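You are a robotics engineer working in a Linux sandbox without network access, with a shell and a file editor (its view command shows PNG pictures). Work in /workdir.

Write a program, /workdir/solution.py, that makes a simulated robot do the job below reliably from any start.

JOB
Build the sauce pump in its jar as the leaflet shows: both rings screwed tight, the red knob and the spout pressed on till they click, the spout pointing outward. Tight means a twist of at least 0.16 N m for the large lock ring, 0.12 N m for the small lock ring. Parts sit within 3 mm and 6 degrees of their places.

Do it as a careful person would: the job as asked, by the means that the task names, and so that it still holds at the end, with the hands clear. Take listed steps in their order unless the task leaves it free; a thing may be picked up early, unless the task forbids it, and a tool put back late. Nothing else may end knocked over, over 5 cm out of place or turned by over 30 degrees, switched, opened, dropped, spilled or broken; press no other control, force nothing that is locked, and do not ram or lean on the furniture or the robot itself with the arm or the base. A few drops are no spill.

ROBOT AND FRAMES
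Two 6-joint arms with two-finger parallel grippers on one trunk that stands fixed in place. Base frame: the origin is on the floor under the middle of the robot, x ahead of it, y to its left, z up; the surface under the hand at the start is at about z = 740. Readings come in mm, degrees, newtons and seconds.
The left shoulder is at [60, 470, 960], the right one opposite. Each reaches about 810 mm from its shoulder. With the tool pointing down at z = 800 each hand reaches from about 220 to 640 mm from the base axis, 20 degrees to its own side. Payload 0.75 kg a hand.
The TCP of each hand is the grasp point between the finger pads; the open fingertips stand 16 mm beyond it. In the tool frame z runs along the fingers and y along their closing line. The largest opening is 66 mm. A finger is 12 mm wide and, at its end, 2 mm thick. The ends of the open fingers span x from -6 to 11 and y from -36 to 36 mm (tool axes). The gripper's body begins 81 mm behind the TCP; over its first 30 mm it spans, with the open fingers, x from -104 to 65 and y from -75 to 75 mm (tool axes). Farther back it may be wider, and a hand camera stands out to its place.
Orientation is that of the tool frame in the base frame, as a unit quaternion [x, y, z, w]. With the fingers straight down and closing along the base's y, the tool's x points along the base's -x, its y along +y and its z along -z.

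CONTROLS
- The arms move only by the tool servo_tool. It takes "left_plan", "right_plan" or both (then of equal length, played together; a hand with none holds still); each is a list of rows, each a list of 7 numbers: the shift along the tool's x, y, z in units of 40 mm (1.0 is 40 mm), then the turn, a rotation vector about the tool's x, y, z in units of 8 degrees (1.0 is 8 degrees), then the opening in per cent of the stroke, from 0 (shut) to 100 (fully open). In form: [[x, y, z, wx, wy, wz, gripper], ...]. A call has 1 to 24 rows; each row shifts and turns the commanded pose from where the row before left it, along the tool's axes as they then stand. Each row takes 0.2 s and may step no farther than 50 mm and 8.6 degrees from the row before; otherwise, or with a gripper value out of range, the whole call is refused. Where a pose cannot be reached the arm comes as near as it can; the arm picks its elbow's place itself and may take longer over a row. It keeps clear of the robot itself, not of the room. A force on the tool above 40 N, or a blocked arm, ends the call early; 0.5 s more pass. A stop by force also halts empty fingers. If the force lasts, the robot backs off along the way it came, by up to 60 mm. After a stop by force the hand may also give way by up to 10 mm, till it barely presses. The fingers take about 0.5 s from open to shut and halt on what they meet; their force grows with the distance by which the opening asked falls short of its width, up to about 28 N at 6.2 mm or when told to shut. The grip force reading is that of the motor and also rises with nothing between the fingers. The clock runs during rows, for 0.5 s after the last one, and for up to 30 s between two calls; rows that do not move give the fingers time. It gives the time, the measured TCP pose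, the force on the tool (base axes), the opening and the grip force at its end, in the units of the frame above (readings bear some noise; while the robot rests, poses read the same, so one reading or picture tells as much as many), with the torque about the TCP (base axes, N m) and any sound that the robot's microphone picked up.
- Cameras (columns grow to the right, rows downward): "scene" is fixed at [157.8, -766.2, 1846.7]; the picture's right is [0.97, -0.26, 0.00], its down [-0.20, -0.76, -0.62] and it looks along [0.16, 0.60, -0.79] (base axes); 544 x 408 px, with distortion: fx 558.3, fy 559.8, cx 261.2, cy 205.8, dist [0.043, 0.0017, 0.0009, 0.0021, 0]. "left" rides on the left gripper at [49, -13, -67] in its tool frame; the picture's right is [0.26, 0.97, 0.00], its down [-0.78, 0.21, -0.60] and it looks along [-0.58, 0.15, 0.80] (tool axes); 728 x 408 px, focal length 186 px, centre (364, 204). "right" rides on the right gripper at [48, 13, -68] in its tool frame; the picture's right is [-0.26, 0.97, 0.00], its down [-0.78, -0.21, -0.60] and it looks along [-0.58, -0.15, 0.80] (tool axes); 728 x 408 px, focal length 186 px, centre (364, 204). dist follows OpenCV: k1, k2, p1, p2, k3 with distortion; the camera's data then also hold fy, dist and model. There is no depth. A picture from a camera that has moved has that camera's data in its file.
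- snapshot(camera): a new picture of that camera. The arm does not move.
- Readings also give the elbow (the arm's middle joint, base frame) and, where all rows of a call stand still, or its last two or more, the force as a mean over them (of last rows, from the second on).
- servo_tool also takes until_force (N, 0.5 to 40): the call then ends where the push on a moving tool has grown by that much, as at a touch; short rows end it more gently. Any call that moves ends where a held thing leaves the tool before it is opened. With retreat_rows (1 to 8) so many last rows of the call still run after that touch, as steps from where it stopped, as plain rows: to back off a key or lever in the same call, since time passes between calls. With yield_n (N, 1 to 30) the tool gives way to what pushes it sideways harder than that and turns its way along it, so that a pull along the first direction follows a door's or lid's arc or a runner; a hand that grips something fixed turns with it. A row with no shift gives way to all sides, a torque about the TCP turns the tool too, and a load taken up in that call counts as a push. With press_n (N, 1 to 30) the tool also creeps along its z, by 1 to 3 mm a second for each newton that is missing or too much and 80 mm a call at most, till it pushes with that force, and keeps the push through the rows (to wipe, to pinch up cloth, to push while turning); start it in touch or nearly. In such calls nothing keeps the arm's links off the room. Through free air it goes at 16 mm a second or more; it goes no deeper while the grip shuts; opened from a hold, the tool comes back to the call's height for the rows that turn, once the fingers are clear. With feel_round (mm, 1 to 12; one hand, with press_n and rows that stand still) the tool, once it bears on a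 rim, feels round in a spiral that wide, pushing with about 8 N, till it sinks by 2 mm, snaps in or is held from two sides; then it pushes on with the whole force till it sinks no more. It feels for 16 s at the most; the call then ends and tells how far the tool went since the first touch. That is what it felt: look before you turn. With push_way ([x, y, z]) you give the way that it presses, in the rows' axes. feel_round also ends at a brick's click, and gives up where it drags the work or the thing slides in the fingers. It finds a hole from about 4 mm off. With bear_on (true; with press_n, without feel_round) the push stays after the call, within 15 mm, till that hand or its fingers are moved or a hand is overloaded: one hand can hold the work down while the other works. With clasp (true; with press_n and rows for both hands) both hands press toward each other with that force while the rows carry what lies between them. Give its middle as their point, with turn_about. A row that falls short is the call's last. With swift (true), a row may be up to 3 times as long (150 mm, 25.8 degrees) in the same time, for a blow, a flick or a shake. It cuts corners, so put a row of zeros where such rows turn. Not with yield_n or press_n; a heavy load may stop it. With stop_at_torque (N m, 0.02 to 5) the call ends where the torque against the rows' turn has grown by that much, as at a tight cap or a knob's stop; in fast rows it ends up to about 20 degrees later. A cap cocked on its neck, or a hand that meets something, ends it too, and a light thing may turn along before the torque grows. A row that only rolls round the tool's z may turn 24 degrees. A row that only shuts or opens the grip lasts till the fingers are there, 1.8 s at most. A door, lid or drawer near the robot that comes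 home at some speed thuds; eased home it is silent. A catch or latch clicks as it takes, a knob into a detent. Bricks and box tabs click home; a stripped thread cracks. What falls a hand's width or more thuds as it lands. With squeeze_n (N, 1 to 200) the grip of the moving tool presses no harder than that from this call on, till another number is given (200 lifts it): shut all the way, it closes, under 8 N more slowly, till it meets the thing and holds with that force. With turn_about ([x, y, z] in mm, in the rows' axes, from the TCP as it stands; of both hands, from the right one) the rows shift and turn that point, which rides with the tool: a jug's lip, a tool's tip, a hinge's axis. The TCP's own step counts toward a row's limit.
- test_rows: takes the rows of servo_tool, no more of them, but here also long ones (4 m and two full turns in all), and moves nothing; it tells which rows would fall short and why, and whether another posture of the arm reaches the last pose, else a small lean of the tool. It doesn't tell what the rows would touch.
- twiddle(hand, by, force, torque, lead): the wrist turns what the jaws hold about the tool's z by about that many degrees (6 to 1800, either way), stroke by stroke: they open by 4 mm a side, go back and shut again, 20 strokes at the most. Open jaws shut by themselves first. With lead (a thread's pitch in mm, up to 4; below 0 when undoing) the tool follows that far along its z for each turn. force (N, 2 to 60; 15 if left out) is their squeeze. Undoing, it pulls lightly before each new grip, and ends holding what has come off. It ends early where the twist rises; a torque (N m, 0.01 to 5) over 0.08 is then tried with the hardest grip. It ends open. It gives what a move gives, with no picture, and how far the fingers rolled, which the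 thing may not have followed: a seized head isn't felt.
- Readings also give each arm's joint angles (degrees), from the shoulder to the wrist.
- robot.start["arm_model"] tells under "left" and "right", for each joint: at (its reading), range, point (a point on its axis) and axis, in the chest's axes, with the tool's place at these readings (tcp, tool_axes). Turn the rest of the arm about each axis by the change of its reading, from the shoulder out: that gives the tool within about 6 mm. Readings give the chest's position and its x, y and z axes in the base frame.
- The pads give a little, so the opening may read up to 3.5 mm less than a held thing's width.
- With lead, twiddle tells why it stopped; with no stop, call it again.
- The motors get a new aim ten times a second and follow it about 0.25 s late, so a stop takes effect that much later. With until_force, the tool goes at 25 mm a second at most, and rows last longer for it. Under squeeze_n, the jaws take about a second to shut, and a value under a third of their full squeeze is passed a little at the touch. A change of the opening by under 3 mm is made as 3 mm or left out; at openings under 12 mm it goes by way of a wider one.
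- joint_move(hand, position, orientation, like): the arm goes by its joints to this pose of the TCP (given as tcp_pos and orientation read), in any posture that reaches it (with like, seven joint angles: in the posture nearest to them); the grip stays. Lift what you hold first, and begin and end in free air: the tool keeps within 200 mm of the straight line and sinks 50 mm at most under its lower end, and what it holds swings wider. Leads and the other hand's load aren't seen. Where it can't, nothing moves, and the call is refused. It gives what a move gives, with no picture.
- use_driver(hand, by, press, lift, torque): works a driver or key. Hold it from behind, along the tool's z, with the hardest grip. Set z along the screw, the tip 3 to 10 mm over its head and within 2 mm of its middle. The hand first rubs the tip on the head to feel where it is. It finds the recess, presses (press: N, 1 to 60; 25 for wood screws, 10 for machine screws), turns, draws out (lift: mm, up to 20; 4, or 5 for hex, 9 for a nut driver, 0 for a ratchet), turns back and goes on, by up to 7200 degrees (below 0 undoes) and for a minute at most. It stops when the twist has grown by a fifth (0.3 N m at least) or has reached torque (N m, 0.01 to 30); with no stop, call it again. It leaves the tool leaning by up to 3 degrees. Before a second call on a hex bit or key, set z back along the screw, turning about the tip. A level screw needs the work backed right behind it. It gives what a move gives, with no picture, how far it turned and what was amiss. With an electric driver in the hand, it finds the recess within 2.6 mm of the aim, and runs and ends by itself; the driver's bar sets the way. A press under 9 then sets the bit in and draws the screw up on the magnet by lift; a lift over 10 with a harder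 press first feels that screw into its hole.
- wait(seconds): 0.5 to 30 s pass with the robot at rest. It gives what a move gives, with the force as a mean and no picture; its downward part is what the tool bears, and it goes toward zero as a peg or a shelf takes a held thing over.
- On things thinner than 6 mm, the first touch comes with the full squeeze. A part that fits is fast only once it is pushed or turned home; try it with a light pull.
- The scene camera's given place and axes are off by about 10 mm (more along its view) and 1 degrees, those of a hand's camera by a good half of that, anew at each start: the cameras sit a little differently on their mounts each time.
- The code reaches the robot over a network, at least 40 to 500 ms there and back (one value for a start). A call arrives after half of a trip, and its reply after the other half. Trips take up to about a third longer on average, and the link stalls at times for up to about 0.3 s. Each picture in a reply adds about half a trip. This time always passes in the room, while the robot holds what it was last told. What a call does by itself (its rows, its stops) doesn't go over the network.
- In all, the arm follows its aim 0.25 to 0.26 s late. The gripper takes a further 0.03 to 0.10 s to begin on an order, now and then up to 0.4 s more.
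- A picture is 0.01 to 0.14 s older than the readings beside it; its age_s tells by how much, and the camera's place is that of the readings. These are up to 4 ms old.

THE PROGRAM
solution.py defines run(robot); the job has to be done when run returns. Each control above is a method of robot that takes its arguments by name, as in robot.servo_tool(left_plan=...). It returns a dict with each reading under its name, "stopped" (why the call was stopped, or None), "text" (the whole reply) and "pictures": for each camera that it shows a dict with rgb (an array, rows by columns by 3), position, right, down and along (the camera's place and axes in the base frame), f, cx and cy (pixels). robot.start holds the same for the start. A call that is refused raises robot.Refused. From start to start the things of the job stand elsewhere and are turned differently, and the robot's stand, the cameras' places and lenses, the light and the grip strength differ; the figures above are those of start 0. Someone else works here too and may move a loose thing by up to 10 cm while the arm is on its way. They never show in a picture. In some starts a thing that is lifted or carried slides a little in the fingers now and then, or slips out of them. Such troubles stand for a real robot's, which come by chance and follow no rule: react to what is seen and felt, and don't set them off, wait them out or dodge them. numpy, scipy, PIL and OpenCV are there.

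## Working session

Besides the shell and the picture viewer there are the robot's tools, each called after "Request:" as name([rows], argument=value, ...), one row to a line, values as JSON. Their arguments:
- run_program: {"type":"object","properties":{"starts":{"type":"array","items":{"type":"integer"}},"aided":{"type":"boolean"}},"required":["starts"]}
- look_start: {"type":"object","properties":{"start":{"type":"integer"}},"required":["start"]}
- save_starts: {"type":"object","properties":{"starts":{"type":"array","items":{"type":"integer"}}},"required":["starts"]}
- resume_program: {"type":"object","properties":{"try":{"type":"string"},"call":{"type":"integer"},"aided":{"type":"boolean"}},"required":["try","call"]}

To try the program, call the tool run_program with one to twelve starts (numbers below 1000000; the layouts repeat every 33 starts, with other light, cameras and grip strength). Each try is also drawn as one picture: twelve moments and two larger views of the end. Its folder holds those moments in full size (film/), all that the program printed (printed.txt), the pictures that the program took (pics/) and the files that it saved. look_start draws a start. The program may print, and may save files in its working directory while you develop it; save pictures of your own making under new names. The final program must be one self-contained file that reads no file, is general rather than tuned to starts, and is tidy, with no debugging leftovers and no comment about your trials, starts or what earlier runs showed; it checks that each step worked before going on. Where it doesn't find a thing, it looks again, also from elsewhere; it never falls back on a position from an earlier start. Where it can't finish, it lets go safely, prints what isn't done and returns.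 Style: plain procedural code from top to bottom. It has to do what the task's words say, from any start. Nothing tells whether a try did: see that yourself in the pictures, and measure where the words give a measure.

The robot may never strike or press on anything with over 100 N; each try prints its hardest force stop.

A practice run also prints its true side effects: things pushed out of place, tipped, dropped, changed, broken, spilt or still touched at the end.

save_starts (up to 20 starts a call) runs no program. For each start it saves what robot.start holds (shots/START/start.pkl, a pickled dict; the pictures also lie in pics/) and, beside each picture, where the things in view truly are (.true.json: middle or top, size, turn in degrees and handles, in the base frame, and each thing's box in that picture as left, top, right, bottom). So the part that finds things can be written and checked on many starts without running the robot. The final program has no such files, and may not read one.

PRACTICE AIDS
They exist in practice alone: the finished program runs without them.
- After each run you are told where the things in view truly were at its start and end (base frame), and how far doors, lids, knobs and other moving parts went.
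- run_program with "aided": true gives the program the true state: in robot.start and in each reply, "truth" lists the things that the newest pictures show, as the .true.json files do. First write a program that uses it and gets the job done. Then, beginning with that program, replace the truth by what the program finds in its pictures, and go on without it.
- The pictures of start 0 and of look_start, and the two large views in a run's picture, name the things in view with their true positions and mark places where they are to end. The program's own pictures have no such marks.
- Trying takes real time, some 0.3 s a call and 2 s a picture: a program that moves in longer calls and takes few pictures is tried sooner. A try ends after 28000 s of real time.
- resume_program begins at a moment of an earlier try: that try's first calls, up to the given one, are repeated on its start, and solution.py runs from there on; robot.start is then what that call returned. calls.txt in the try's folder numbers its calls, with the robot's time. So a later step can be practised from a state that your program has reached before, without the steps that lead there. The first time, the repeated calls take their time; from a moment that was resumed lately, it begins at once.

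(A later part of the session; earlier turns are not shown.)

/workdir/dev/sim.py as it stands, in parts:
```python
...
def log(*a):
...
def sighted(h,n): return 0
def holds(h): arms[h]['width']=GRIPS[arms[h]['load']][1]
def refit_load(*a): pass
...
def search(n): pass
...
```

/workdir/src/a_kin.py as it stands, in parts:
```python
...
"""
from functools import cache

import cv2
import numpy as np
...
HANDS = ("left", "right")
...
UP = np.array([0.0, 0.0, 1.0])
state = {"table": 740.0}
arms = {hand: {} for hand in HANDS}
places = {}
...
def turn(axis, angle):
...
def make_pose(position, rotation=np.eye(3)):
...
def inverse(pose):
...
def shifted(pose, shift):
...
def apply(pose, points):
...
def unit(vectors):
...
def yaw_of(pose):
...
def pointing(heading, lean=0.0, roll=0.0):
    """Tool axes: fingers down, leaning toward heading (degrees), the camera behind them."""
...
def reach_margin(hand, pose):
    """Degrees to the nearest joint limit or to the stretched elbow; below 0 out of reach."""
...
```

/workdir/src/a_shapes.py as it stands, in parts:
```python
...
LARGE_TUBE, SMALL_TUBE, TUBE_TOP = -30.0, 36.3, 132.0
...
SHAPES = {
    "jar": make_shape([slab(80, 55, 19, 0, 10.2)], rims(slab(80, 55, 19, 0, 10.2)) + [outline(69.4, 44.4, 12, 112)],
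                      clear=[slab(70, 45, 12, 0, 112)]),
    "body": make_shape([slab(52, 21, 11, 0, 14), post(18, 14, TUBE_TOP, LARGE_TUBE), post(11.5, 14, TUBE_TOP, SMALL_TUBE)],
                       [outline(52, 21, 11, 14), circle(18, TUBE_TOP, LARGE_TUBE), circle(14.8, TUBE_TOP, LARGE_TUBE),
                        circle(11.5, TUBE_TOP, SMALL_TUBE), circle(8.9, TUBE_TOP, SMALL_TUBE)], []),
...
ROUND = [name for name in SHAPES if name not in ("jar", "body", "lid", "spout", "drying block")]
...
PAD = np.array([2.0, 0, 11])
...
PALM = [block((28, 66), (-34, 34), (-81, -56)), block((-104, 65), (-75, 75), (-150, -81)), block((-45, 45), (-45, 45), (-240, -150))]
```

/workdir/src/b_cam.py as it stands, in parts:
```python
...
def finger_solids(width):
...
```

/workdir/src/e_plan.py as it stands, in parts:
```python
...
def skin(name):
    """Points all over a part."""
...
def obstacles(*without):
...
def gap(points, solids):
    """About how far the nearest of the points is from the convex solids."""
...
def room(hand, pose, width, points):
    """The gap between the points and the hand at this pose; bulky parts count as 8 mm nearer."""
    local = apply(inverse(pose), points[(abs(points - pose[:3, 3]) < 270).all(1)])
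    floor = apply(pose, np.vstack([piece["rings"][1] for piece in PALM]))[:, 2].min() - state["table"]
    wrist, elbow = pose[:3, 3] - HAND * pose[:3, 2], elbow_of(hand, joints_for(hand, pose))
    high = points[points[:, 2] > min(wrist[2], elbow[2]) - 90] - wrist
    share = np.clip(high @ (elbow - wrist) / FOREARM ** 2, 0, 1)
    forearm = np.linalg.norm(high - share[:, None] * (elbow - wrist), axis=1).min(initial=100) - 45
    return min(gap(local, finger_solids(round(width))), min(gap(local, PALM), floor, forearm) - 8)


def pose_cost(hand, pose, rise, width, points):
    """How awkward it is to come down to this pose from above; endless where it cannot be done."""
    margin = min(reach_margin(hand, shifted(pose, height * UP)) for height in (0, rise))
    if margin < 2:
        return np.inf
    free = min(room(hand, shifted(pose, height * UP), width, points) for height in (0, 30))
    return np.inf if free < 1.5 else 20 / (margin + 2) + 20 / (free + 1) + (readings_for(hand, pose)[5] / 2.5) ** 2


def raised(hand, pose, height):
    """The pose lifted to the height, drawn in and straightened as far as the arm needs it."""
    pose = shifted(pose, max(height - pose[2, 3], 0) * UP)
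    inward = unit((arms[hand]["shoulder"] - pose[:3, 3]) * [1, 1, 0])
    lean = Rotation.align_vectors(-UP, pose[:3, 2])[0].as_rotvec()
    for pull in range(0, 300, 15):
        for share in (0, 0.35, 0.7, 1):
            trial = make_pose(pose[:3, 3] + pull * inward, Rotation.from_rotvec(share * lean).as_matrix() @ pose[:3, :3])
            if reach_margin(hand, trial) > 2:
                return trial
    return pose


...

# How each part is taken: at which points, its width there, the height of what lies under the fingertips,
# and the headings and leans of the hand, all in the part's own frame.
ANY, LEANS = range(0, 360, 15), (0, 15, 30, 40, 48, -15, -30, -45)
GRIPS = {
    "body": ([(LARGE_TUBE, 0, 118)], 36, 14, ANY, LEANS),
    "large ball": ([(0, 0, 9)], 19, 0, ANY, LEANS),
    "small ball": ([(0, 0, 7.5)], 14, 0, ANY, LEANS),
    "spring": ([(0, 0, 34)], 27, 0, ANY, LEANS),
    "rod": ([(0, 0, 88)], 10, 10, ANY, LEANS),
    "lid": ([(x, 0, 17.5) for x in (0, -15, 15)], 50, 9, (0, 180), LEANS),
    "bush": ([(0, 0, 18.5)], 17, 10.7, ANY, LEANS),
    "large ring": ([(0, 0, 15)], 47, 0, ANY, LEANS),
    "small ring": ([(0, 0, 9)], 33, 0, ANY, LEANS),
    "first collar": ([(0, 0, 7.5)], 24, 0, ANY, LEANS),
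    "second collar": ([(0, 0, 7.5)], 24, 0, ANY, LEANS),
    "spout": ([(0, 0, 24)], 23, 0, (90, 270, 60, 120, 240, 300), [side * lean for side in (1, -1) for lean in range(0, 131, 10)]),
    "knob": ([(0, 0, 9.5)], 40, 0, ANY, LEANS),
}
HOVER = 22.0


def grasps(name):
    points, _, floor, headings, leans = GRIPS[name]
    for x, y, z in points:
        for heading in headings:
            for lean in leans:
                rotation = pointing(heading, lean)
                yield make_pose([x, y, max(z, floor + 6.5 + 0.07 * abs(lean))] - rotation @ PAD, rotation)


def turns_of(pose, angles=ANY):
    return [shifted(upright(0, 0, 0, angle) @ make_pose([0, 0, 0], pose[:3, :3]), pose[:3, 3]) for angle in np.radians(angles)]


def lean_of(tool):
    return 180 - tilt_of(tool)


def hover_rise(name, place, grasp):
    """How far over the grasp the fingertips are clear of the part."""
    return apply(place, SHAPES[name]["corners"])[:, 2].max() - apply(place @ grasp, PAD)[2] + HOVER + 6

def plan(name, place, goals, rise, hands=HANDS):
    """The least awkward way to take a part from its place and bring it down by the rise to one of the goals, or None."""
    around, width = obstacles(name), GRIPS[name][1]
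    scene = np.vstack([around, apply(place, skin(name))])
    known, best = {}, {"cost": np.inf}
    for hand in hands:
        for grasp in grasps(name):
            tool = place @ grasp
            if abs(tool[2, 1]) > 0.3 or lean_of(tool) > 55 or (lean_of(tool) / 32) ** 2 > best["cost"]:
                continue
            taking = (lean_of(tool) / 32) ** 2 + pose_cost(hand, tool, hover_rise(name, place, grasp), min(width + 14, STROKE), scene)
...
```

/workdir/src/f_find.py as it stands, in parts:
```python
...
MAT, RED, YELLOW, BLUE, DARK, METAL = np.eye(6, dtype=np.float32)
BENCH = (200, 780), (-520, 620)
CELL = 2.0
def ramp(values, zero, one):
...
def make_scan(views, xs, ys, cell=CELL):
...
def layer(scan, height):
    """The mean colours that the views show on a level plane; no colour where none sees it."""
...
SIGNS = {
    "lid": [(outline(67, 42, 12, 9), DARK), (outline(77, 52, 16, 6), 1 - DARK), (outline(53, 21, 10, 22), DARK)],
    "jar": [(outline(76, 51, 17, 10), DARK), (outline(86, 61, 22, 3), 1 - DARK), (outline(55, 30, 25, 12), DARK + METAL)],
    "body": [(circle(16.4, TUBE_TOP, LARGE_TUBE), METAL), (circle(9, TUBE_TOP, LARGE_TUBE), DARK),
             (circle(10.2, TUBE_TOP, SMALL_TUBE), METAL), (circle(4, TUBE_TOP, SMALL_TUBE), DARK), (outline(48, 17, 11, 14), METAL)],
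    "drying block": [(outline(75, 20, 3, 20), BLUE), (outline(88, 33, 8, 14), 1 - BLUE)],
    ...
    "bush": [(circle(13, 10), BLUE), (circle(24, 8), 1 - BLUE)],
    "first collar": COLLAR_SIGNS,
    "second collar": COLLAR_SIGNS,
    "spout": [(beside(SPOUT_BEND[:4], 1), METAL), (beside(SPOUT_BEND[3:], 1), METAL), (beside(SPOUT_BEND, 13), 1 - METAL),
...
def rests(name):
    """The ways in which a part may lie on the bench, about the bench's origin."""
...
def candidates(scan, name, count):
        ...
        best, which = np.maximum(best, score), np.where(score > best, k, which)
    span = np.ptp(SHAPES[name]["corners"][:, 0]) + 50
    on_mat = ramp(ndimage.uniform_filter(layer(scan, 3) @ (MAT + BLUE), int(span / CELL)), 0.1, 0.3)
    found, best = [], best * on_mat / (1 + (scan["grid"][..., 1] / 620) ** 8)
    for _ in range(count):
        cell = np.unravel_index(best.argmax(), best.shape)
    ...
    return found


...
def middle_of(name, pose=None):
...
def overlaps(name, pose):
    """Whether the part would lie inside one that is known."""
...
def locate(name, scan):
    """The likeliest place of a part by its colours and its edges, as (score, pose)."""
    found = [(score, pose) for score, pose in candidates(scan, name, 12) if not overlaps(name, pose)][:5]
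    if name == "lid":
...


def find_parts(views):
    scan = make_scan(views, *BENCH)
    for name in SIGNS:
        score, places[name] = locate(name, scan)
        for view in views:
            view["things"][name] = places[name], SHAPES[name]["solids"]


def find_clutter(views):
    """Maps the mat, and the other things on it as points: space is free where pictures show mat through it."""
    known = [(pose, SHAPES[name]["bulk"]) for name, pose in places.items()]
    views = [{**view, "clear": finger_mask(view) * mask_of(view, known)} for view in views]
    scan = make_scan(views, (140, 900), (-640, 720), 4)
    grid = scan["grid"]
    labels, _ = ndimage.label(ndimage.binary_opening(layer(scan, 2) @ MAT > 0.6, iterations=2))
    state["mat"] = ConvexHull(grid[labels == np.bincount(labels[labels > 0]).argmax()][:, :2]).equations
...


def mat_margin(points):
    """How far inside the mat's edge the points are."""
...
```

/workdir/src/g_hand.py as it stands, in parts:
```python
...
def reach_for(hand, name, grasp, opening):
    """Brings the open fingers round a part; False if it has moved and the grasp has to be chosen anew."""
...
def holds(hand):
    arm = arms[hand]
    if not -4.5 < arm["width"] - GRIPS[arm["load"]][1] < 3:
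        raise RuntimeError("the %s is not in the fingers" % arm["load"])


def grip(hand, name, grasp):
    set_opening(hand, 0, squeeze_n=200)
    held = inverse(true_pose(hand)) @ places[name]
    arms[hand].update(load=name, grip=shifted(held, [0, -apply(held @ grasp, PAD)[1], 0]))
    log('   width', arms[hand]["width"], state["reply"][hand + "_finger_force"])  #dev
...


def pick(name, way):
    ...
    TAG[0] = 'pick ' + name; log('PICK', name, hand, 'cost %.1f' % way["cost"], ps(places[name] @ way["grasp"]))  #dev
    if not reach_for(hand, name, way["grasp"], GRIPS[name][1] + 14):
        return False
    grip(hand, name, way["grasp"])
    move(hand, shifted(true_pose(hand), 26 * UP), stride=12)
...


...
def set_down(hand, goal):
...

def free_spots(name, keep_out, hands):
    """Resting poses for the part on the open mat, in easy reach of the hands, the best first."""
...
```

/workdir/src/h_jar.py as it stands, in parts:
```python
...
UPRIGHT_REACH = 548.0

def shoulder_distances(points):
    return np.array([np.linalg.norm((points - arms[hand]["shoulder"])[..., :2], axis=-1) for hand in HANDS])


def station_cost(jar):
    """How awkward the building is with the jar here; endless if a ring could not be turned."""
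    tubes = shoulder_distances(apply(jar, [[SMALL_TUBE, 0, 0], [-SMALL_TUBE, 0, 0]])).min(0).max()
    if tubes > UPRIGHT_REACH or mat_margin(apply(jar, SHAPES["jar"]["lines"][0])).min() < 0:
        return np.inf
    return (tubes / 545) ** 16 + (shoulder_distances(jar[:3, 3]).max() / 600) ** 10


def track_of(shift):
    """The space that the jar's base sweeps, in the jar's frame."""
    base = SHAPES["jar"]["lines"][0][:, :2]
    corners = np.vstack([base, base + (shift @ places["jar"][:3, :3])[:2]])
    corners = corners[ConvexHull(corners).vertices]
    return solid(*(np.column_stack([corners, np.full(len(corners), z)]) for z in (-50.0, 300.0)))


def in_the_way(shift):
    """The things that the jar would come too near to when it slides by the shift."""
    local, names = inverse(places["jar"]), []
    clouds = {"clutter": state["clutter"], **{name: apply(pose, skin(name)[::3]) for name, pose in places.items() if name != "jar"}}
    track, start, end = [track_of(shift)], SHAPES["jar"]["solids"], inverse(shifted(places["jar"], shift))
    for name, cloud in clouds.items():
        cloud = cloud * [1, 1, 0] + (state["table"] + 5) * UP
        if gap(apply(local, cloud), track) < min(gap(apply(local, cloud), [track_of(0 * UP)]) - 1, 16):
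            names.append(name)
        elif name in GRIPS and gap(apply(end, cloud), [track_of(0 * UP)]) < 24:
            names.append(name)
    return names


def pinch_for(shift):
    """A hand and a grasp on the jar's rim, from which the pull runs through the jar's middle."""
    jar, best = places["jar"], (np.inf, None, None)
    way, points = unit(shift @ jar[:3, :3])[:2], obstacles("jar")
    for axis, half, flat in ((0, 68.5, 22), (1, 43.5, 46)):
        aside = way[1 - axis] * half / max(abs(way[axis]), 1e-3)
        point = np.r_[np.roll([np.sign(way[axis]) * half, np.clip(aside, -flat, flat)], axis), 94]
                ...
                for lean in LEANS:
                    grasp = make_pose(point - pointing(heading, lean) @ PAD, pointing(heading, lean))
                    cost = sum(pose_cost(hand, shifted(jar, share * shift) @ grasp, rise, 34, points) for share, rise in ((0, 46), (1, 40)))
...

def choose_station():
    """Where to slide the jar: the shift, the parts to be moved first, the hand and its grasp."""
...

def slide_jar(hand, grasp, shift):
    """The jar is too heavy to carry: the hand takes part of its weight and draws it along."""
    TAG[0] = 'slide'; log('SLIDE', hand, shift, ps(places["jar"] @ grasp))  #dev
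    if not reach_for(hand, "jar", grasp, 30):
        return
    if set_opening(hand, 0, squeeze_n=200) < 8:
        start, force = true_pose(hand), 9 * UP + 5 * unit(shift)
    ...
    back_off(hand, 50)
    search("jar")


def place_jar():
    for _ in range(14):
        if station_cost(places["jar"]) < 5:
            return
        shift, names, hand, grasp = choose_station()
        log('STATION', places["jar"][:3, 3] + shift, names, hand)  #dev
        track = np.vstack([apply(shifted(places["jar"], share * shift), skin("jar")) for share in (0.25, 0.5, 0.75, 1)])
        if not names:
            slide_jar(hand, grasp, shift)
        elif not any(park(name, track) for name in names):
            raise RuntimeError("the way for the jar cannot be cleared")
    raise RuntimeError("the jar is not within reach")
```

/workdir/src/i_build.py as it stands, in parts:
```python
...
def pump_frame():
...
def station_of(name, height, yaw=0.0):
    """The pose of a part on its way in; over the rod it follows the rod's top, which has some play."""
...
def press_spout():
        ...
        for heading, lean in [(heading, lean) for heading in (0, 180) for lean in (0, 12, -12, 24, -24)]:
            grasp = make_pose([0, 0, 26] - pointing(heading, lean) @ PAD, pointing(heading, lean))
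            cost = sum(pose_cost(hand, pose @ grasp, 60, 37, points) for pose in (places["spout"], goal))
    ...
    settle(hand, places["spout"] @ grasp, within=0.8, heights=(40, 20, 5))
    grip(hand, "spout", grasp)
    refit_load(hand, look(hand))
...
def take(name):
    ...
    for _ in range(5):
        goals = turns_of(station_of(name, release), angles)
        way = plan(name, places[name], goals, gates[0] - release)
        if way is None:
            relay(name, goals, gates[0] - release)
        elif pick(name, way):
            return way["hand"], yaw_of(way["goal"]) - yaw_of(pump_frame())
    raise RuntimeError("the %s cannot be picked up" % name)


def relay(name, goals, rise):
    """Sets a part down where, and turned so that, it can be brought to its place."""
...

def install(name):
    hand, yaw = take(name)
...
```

```bash
cd /workdir && python3 - <<'E'
f=open('src/f_find.py').read()
a=f.index('    span = np.ptp'); b=f.index('    for _ in range(count):')
f=f[:a]+'''    if name in GRIPS and name != "lid":
        best = best * ramp(ndimage.grey_closing(ndimage.uniform_filter(layer(scan, 3) @ MAT, 10), int(130 / CELL)), 0.3, 0.6)
    found, best = [], best / (1 + (scan["grid"][..., 1] / 620) ** 8)
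'''+f[b:]
f=f.replace("if not overlaps(name, pose)][:5]","if not overlaps(name, pose)][:6]")
a=f.index('def find_parts'); b=f.index('def find_clutter')
f=f[:a]+'''def find_parts(views):
    """Notes the places of the things that show clearly; returns guesses for the others."""
    scan, guesses = make_scan(views, *BENCH), {}
    for name in SIGNS:
        score, pose = locate(name, scan)
        if score < 0.16:
            guesses[name] = pose
            continue
        places[name] = pose
        for view in views:
            view["things"][name] = pose, SHAPES[name]["solids"]
    return guesses


'''+f[b:]
open('src/f_find.py','w').write(f)

e=open('src/e_plan.py').read()
e=e.replace('''    return min(gap(local, finger_solids(round(width))), min(gap(local, PALM), floor, forearm) - 8)''',
'''    return min(gap(local, finger_solids(round(width))), min(gap(local, PALM), floor + 4, forearm) - 7)''')
e=e.replace("bulky parts count as 8 mm nearer","its bulky parts count as nearer than they are")
a=e.index('# How each part is taken'); b=e.index('def turns_of')
e=e[:a]+'''# How each part is taken: at which points, its width there, the height of what lies under the fingertips,
# and the headings of the hand, all in the part's own frame.
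ANY, LEANS = range(0, 360, 15), (0, 12, 24, 33, 41, 48, -15, -30, -42)
GRIPS = {
    "body": ([(LARGE_TUBE, 0, 118)], 36, 14, ANY),
    "large ball": ([(0, 0, 9)], 19, 0, ANY),
    "small ball": ([(0, 0, 7.5)], 14, 0, ANY),
    "spring": ([(0, 0, 34)], 27, 0, ANY),
    "rod": ([(0, 0, 88)], 10, 10, ANY),
    "lid": ([(x, 0, 17.5) for x in (0, -15, 15)], 50, 9, (0, 180)),
    "bush": ([(0, 0, 18.5)], 17, 10.7, ANY),
    "large ring": ([(0, 0, 15)], 47, 0, ANY),
    "small ring": ([(0, 0, 9)], 33, 0, ANY),
    "first collar": ([(0, 0, 7.5)], 24, 0, ANY),
    "second collar": ([(0, 0, 7.5)], 24, 0, ANY),
    "spout": ([(0, 0, 24)], 23, 0, (90, 270, 75, 105, 255, 285)),
    "knob": ([(0, 0, 9.5)], 40, 0, ANY),
}
HOVER = 22.0


def grasp_at(point, rotation):
    return make_pose(point - rotation @ PAD, rotation)


def grasps(name, place):
    """Poses of the hand in the part's frame, each with the part's width there."""
    points, width, floor, headings = GRIPS[name]
    if name != "spout":
        return [(grasp_at([x, y, max(z, floor + 6.5 + 0.07 * abs(lean))], pointing(heading, lean)), width)
                for x, y, z in points for heading in headings for lean in LEANS]
    found = []
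    for frame, across in ((make_pose(points[0]), width), (make_pose([28, 0, 60], turn(1, np.pi / 2)), 12)):
        for rotation in [pointing(heading, lean) for heading in headings for lean in range(-140, 141, 8)]:
            grasp = frame @ grasp_at(0 * UP, rotation)
            sunk = state["table"] + 0.5 - apply(place @ grasp, np.vstack([f["rings"][1] for f in finger_solids(across + 12)]))[:, 2].min()
            if sunk < 3.5:
                found.append((shifted(grasp, max(sunk, 0) * place[2, :3]), across))
    return found


'''+e[b:]
a=e.index('def plan(')
e=e[:a]+'''def slant_cost(tool):
    return np.inf if abs(tool[2, 1]) > 0.3 else (lean_of(tool) / 32) ** 2 + 8 * abs(tool[2, 1])


def plan(name, place, goals, rise):
    """The least awkward way to take a part from its place and bring it down by the rise to one of the goals, or None."""
    around = obstacles(name)
    scene = np.vstack([around, apply(place, skin(name))])
    known, best = {}, {"cost": np.inf}
    for grasp, width in sorted(grasps(name, place), key=lambda found: slant_cost(place @ found[0])):
        for hand in HANDS if lean_of(place @ grasp) < 55 and slant_cost(place @ grasp) < best["cost"] else []:
            taking = slant_cost(place @ grasp) + pose_cost(hand, place @ grasp, hover_rise(name, place, grasp), width + 12, scene)
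            for goal in goals:
                key, tool = (hand, ((goal @ grasp).round(1) + 0.0).tobytes()), goal @ grasp
                if taking + slant_cost(tool) < best["cost"]:
                    if key not in known:
                        known[key] = slant_cost(tool) + pose_cost(hand, tool, rise + HOVER, width + 9, around)
                    if taking + known[key] < best["cost"]:
                        best = {"cost": taking + known[key], "hand": hand, "grasp": grasp, "width": width, "goal": goal}
    return best if "hand" in best else None
'''
e=e.replace("return np.inf if free < 1.5 else","return np.inf if free < 1 else").replace("if margin < 2:","if margin < 1.5:").replace("reach_margin(hand, trial) > 2","reach_margin(hand, trial) > 1.4")
open('src/e_plan.py','w').write(e)

g=open('src/g_hand.py').read()
g=g.replace('''arm["width"] - GRIPS[arm["load"]][1] < 3''','''arm["width"] - arm["span"] < 3''')
g=g.replace('''def grip(hand, name, grasp):''','''def grip(hand, name, grasp, width):''').replace("arms[hand].update(load=name, grip=","arms[hand].update(load=name, span=width, grip=")
g=g.replace('''GRIPS[name][1] + 14):''','''way["width"] + 12):''').replace('''    grip(hand, name, way["grasp"])''','''    grip(hand, name, way["grasp"], way["width"])''')
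a=g.index('def free_spots')
g=g[:a]+'''def shoulder_distances(points):
    return np.array([np.linalg.norm((points - arms[hand]["shoulder"])[..., :2], axis=-1) for hand in HANDS])


def free_spots(name, keep_out, between):
    """Lists of resting poses for the part on the open mat, the best spot first; if asked, between both hands."""
    spots = make_scan([], (240, 620), (-480, 480), 15)["grid"].reshape(-1, 3)
    rest = min(rests(name), key=lambda pose: np.linalg.norm(pose[2, :3] - places[name][2, :3]) + abs(pose[2, 3] - 16 * (name == "spout")))
    points = np.vstack([obstacles(name), keep_out])
    tall = points[points[:, 2] > state["table"] + 70]
    free, roomy = (cKDTree(cloud[:, :2]).query(spots[:, :2])[0] for cloud in (points, tall))
    free -= np.ptp(apply(rest, SHAPES[name]["corners"])[:, :2], axis=0).min() / 2
    reach = shoulder_distances(spots).max(0) if between else shoulder_distances(spots).min(0)
    cost = 40 / free.clip(1, 60) + 250 / roomy.clip(1, 130) + (reach / 560) ** 8 + (260 / reach) ** 6
    cost += np.linalg.norm(spots - places[name][:3, 3], axis=1) / 250 + 12 / mat_margin(spots).clip(1, 60)
    cost[(free < 13) | (reach > 700) | (mat_margin(spots) < 15)] = np.inf
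    flat = points[points[:, 2] < state["table"] + 140] * [1, 1, 0] + (state["table"] + 8) * UP
    while cost.min() < np.inf:
        spot = spots[cost.argmin()]
        poses = [shifted(pose, spot - middle_of(name, pose) * [1, 1, 0]) for pose in turns_of(rest)]
        poses = [pose for pose in poses if name in ROUND or gap(apply(inverse(pose), flat), SHAPES[name]["bulk"]) > 12]
        poses = [pose for pose in poses if mat_margin(apply(pose, SHAPES[name]["corners"])).min() > 4]
        cost[np.linalg.norm(spots - spot, axis=1) < (45 if poses else 20)] = np.inf
        if poses:
            yield poses


def park(name, keep_out=np.zeros((0, 3)), between=False, onward=None):
    """Moves a part to a free spot, from which it can go on to the goals if any are given; False if there is no way to."""
    for _ in range(4):
        way = None
        for poses in islice(free_spots(name, keep_out, between), 12):
            if onward and name in ROUND:
                poses = poses if plan(name, poses[0], *onward) else []
            elif onward and plan(name, places[name], poses, 4):
                poses = [pose for pose in poses if plan(name, pose, *onward)]
            way = poses and plan(name, places[name], poses, 4)
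            if way:
                break
        if not way:
            return False
        if pick(name, way):
            set_down(way["hand"], way["goal"])
            return True
    return False
'''
open('src/g_hand.py','w').write(g)
k=open('src/a_kin.py').read()
k=k.replace("from functools import cache\n","from functools import cache\nfrom itertools import islice\n")
open('src/a_kin.py','w').write(k)

h=open('src/h_jar.py').read()
a=h.index('def shoulder_distances'); b=h.index('def track_of')
h=h[:a]+'''def station_cost(jar):
    """How awkward the building is with the jar here, counted in extra moves of a part; endless if a ring could not be turned."""
    tubes = shoulder_distances(apply(jar, [[SMALL_TUBE, 0, 0], [-SMALL_TUBE, 0, 0]])).min(0).max()
    if tubes > UPRIGHT_REACH or mat_margin(apply(jar, SHAPES["jar"]["lines"][0])).min() < -6:
        return np.inf
    taking = 0.4 * (shoulder_distances(np.array([places[name][:3, 3] for name in GRIPS if name in places])) / 660) ** 14
    putting = 0.4 * (shoulder_distances(jar[:3, 3])[:, None] / 610) ** 14
    return (tubes / 545) ** 16 + np.minimum((taking + putting).min(0), 1.3 + taking.min(0) + putting.min()).sum()


'''+h[b:]
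a=h.index('def in_the_way'); b=h.index('def pinch_for')
h=h[:a]+'''def in_the_way(shift, clouds):
    """The things, given as flat clouds of points in the jar's frame, that the jar would come too near to on its way."""
    track, start, names = [track_of(shift)], [track_of(0 * UP)], []
    for name, cloud in clouds.items():
        passed = gap(cloud, track) < min(gap(cloud, start) - 1, 15)
        if passed or name in GRIPS and gap(cloud - shift @ places["jar"][:3, :3], start) < 22:
            names.append(name)
    return names


'''+h[b:]
h=h.replace("grasp = make_pose(point - pointing(heading, lean) @ PAD, pointing(heading, lean))","grasp = grasp_at(point, pointing(heading, lean))")
a=h.index('def choose_station'); b=h.index('def slide_jar')
h=h[:a]+'''def choose_station(movable, slid):
    """Where to slide the jar: the shift, the parts to be moved first, the hand and its grasp; None if it can stay."""
    jar, options = places["jar"], []
    clouds = {"clutter": state["clutter"], **{name: apply(pose, skin(name)[::3]) for name, pose in places.items() if name != "jar"}}
    clouds = {name: apply(inverse(jar), cloud) * [1, 1, 0] for name, cloud in clouds.items()}
    for spot in make_scan([], (270, 520), (-300, 300), 12)["grid"].reshape(-1, 3):
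        shift = (spot - jar[:3, 3]) * [1, 1, 0]
        cost = max(station_cost(shifted(jar, shift + miss * unit(shift))) for miss in (-8, 12))
        if cost < np.inf:
            names = in_the_way(shift, clouds)
            if set(names) <= movable:
                options.append((cost + len(names) + np.linalg.norm(shift) / 200 + 1 + 3 * slid, shift, names))
    for cost, shift, names in sorted(options, key=lambda option: option[0]):
        if cost > station_cost(jar):
            break
        cost, hand, grasp = pinch_for(shift)
        if cost < np.inf:
            return shift, names, hand, grasp
    if station_cost(jar) == np.inf:
        raise RuntimeError("there is no way to bring the jar within reach")
    return None


'''+h[b:]
h=h.replace('''    if not reach_for(hand, "jar", grasp, 30):
        return
''','''    if not reach_for(hand, "jar", grasp, 30):
        return False
''').replace('''    search("jar")
''','''    search("jar")
    return True
''')
a=h.index('def place_jar')
h=h[:a]+'''def place_jar():
    """Clears the way for the jar and slides it to where the hands can work on it."""
    movable, slid = set(GRIPS), False
    for _ in range(16):
        station = choose_station(movable, slid)
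        if station is None:
            return
        shift, names, hand, grasp = station
        log('STATION', places["jar"][:3, 3] + shift, names, hand)  #dev
        track = np.vstack([apply(shifted(places["jar"], share * shift), skin("jar")) for share in (0.25, 0.5, 0.75, 1)])
        if not names:
            slid |= slide_jar(hand, grasp, shift)
            continue
        name = uppermost(max(names, key=lambda name: np.ptp(SHAPES[name]["corners"], axis=0).max()))
        if not park(name, track):
            movable.discard(name)
    raise RuntimeError("the jar is not within reach")
'''
open('src/h_jar.py','w').write(h)
g=open('src/g_hand.py').read()
g=g.replace('''def free_spots(''','''def loose_neighbours(name, within):
    others = [other for other in GRIPS if other in places and other != name and other not in built]
    gaps = {other: gap(apply(inverse(places[name]), apply(places[other], skin(other))), SHAPES[name]["bulk"]) for other in others}
    return sorted((other for other in others if gaps[other] < within), key=gaps.get)


def uppermost(name):
    """The part itself or, if one lies on it, that one."""
    return next((other for other in loose_neighbours(name, 2) if other in ROUND and places[other][2, 3] > places[name][2, 3] + 5), name)


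def free_spots(''')
open('src/g_hand.py','w').write(g)

i=open('src/i_build.py').read()
a=i.index('def relay('); b=i.index('def install')
i=i[:a]+i[b:]
i=i.replace('''        goals = turns_of(station_of(name, release), angles)
        way = plan(name, places[name], goals, gates[0] - release)
        if way is None:
            relay(name, goals, gates[0] - release)
        elif pick(name, way):
            return way["hand"], yaw_of(way["goal"]) - yaw_of(pump_frame())
''','''        onward = turns_of(station_of(name, release), angles), gates[0] - release
        way = plan(name, places[name], *onward)
        if way and pick(name, way):
            return way["hand"], yaw_of(way["goal"]) - yaw_of(pump_frame())
        if not way: log('RELAY', name)  #dev
        if not (way or any(park(name, between=between, onward=onward) for between in (False, True)[::1 if name not in ROUND else -1])
                or any(map(park, loose_neighbours(name, 35)))):
            break
''')
i=i.replace('grip(hand, "spout", grasp)','grip(hand, "spout", grasp, 23)').replace("grasp = make_pose([0, 0, 26] - pointing(heading, lean) @ PAD, pointing(heading, lean))","grasp = grasp_at([0, 0, 26], pointing(heading, lean))")
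open('src/i_build.py','w').write(i)
s=open('dev/sim.py').read()
s=s.replace("GRIPS[arms[h]['load']][1]","arms[h]['span']")
open('dev/sim.py','w').write(s)
E
dev/par.sh dev/prep2.py 110 126; time dev/par.sh dev/sim.py $(seq 99 131) | cut -c1-260 | sed "s/'//g; s/second collar/c2/g; s/first collar/c1/g"
```

```text
110 25s 12388 []
126 25s 10658 []
Still running in the background as job /tmp/bash_jobs.1000/6d2114d4534f (pid 5871).
```

```bash
cat /tmp/bash_jobs.1000/6d2114d4534f/stdout /tmp/bash_jobs.1000/6d2114d4534f/stderr | sed 's/ hard \[\]//; s/ relays \[\]//'
```

```text
110 25s 12388 []
126 25s 10658 []
Traceback (most recent call last):
  File "/workdir/dev/sim.py", line 40, in <module>
    for n in STEPS: install(n)
                    ~~~~~~~^^^
  File "/workdir/src/i_build.py", line 242, in install
    hand, yaw = take(name)
                ~~~~^^^^^^
  File "/workdir/src/i_build.py", line 231, in take
    way = plan(name, places[name], *onward)
                     ~~~~~~^^^^^^
KeyError: spout
99 17s [327.  61.] parks [] arcs [320, 240] 
100 23s [354.  96.] parks [small ring, small ball] arcs [320, 250] 
101 101s [ 420. -279.] parks [body, spring, rod, lid] relays [body, spring, rod, lid, small ring] arcs [320] FAIL RuntimeError(the small ring cannot be picked up) at screw large ring
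102 26s [294.  48.] parks [spout, c1, small ball, c2] arcs [320, 150] 
103 33s [318. -48.] parks [c1, spout] relays [spout] arcs [320, 150] 
104 35s [318. -24.] parks [knob, c2, spout] relays [spout] arcs [320, 260] 
105 191s [354.  36.] parks [lid, c1, small ball] relays [spout] arcs [320, 190] FAIL RuntimeError(the spout cannot be picked up) at put c2
106 36s [342.   0.] parks [c2, small ball, spout] relays [spout] arcs [320, 270] 
107 31s [270.  48.] parks [bush, spout] relays [spout] arcs [320, 140] 
108 22s [318.  24.] parks [lid, bush, small ring, large ball, small ball] arcs [320, 260] hard [(spout, 23.1)] 
109 19s [330.   0.] parks [large ball, knob] arcs [320, 260] 
110 19s [318.   0.] parks [lid, knob, c2] arcs [320, 270] FAIL KeyError(spout) at put c2
111 80s [354. -60.] parks [knob, bush, large ball, lid, spout] relays [lid, spout] arcs [320, 150] 
112 18s [318. -24.] parks [knob] arcs [320, 260] 
113 31s [330.   0.] parks [lid, large ball, spout] relays [spout] arcs [320, 260] 
114 34s [330.   0.] parks [knob, c2, large ball, spout] relays [spout] arcs [320, 270] 
115 17s [ 318. -108.] parks [c1] arcs [320, 150] 
116 16s [306.  96.] parks [large ball] arcs [320, 200] 
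117 79s [414. 192.] parks [lid, large ring, spout] relays [large ring, spout] arcs [320, 130] 
118 25s [330. -12.] parks [bush, c2, lid] relays [lid] arcs [320, 260] 
119 19s [342. -36.] parks [spout, c1] arcs [320, 220] 
120 29s [366.   0.] parks [lid, c2, spout] relays [spout] arcs [320, 250] 
121 24s [294. -36.] parks [large ring, spring, small ball] arcs [320, 220] 
122 36s [342.  72.] parks [knob, small ball, spout] relays [spout] arcs [320, 170] hard [(spout, 27.8)] 
123 64s [330.   0.] parks [c2, small ball, spout] relays [large ball, small ring] arcs [320] FAIL RuntimeError(the small ring cannot be picked up) at screw large ring
124 24s [318.   0.] parks [c2, large ball, small ball] arcs [320, 270] 
125 26s [270.   0.] parks [large ring, bush] arcs [320, 270] 
126 26s [366.   0.] parks [lid, knob, c1] arcs [320, 260] 
127 27s [318.   0.] parks [spring, c2] arcs [320, 270] hard [(spout, 20.6)] 
128 32s [318. -24.] parks [knob, bush, c2, small ball] arcs [320, 260] 
129 28s [306. -36.] parks [lid, body] arcs [320, 160] 
130 21s [366.   0.] parks [lid, knob, bush, c1, c2] arcs [320, 250] 
131 14s [318. -24.] parks [] arcs [320, 260] 

real	10m19.749s
user	19m57.581s
sys	0m2.990s
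```

```bash
cd /workdir; ls -la src dev; wc -l src/*
```

```text
dev:
total 268
drwxr-xr-x  2 agent agent 4096 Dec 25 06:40 .
drwxr-xr-x 10 agent agent 4096 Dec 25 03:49 ..
-rw-r--r--  1 agent agent 2595 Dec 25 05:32 aid.py
-rw-r--r--  1 agent agent 5134 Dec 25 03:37 ba.py
-rwxr-xr-x  1 agent agent  130 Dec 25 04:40 build.sh
-rw-r--r--  1 agent agent 3116 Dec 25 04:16 dimfit.py
-rw-r--r--  1 agent agent 1355 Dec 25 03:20 e1.py
-rw-r--r--  1 agent agent 1857 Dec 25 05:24 e10.py
-rw-r--r--  1 agent agent 1266 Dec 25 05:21 e11.py
-rw-r--r--  1 agent agent 1745 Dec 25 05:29 e12.py
-rw-r--r--  1 agent agent 1432 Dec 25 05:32 e13.py
-rw-r--r--  1 agent agent 1332 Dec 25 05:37 e14.py
-rw-r--r--  1 agent agent  127 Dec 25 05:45 e15.py
-rw-r--r--  1 agent agent 1658 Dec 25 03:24 e2.py
-rw-r--r--  1 agent agent 1203 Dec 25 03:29 e3.py
-rw-r--r--  1 agent agent 1115 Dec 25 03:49 e4.py
-rw-r--r--  1 agent agent  898 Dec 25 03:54 e5.py
-rw-r--r--  1 agent agent 1500 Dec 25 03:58 e6.py
-rw-r--r--  1 agent agent 2226 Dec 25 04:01 e7.py
-rw-r--r--  1 agent agent   79 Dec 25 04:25 e8.py
-rw-r--r--  1 agent agent 2185 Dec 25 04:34 e9.py
-rw-r--r--  1 agent agent 2401 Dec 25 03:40 fitkin.py
-rw-r--r--  1 agent agent 2311 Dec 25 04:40 ins.py
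-rw-r--r--  1 agent agent  624 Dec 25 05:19 joints.py
-rw-r--r--  1 agent agent  357 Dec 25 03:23 layouts.py
-rw-r--r--  1 agent agent 2432 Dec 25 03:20 lib0.py
-rw-r--r--  1 agent agent 1417 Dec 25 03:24 lib1.py
-rw-r--r--  1 agent agent 4816 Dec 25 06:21 offl.py
-rwxr-xr-x  1 agent agent  205 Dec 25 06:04 par.sh
-rw-r--r--  1 agent agent  817 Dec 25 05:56 prep.py
-rw-r--r--  1 agent agent  760 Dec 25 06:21 prep2.py
-rw-r--r--  1 agent agent 1076 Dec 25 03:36 rec.py
-rw-r--r--  1 agent agent 1662 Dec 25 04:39 show.py
-rw-r--r--  1 agent agent 2547 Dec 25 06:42 sim.py
-rw-r--r--  1 agent agent  841 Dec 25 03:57 t1.py
-rw-r--r--  1 agent agent  495 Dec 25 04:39 t10.py
-rw-r--r--  1 agent agent  676 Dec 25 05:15 t11.py
-rw-r--r--  1 agent agent  928 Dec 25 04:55 t12.py
-rw-r--r--  1 agent agent 1992 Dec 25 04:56 t13.py
-rw-r--r--  1 agent agent 1065 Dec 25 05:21 t14.py
-rw-r--r--  1 agent agent 1485 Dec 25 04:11 t2.py
-rw-r--r--  1 agent agent 1093 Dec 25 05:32 t20.py
-rw-r--r--  1 agent agent  247 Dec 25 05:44 t21.py
-rw-r--r--  1 agent agent  868 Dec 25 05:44 t22.py
-rw-r--r--  1 agent agent  391 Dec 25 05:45 t23.py
-rw-r--r--  1 agent agent 1170 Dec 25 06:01 t24.py
-rw-r--r--  1 agent agent  347 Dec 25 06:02 t25.py
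-rw-r--r--  1 agent agent  937 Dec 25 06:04 t26.py
-rw-r--r--  1 agent agent  893 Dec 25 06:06 t27.py
-rw-r--r--  1 agent agent 1124 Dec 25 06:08 t28.py
-rw-r--r--  1 agent agent  843 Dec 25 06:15 t29.py
-rw-r--r--  1 agent agent 1675 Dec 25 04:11 t3.py
-rw-r--r--  1 agent agent  656 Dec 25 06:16 t30.py
-rw-r--r--  1 agent agent  866 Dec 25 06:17 t31.py
-rw-r--r--  1 agent agent  504 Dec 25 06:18 t32.py
-rw-r--r--  1 agent agent  502 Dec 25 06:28 t33.py
-rw-r--r--  1 agent agent 1259 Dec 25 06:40 t34.py
-rw-r--r--  1 agent agent 1384 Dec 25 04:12 t4.py
-rw-r--r--  1 agent agent 1554 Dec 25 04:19 t5.py
-rw-r--r--  1 agent agent 2347 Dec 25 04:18 t6.py
-rw-r--r--  1 agent agent 1080 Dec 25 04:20 t7.py
-rw-r--r--  1 agent agent  468 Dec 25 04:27 t8.py
-rw-r--r--  1 agent agent 1189 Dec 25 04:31 t9.py
-rw-r--r--  1 agent agent 1463 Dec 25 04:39 wrap.py
-rw-r--r--  1 agent agent  794 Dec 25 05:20 zoom.py

src:
total 116
drwxr-xr-x  2 agent agent  4096 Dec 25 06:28 .
drwxr-xr-x 10 agent agent  4096 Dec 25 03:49 ..
-rw-r--r--  1 agent agent  5494 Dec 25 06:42 a_kin.py
-rw-r--r--  1 agent agent  5551 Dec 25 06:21 a_shapes.py
-rw-r--r--  1 agent agent  8423 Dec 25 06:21 b_cam.py
-rw-r--r--  1 agent agent  4804 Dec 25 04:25 c_calib.py
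-rw-r--r--  1 agent agent  9277 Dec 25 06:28 d_move.py
-rw-r--r--  1 agent agent  9164 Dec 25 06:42 e_plan.py
-rw-r--r--  1 agent agent 11192 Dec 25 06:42 f_find.py
-rw-r--r--  1 agent agent  9886 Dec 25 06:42 g_hand.py
-rw-r--r--  1 agent agent  5991 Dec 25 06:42 h_jar.py
-rw-r--r--  1 agent agent 13518 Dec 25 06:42 i_build.py
  155 src/a_kin.py
  102 src/a_shapes.py
  161 src/b_cam.py
   79 src/c_calib.py
  184 src/d_move.py
  189 src/e_plan.py
  213 src/f_find.py
  212 src/g_hand.py
  112 src/h_jar.py
  272 src/i_build.py
 1679 total
```

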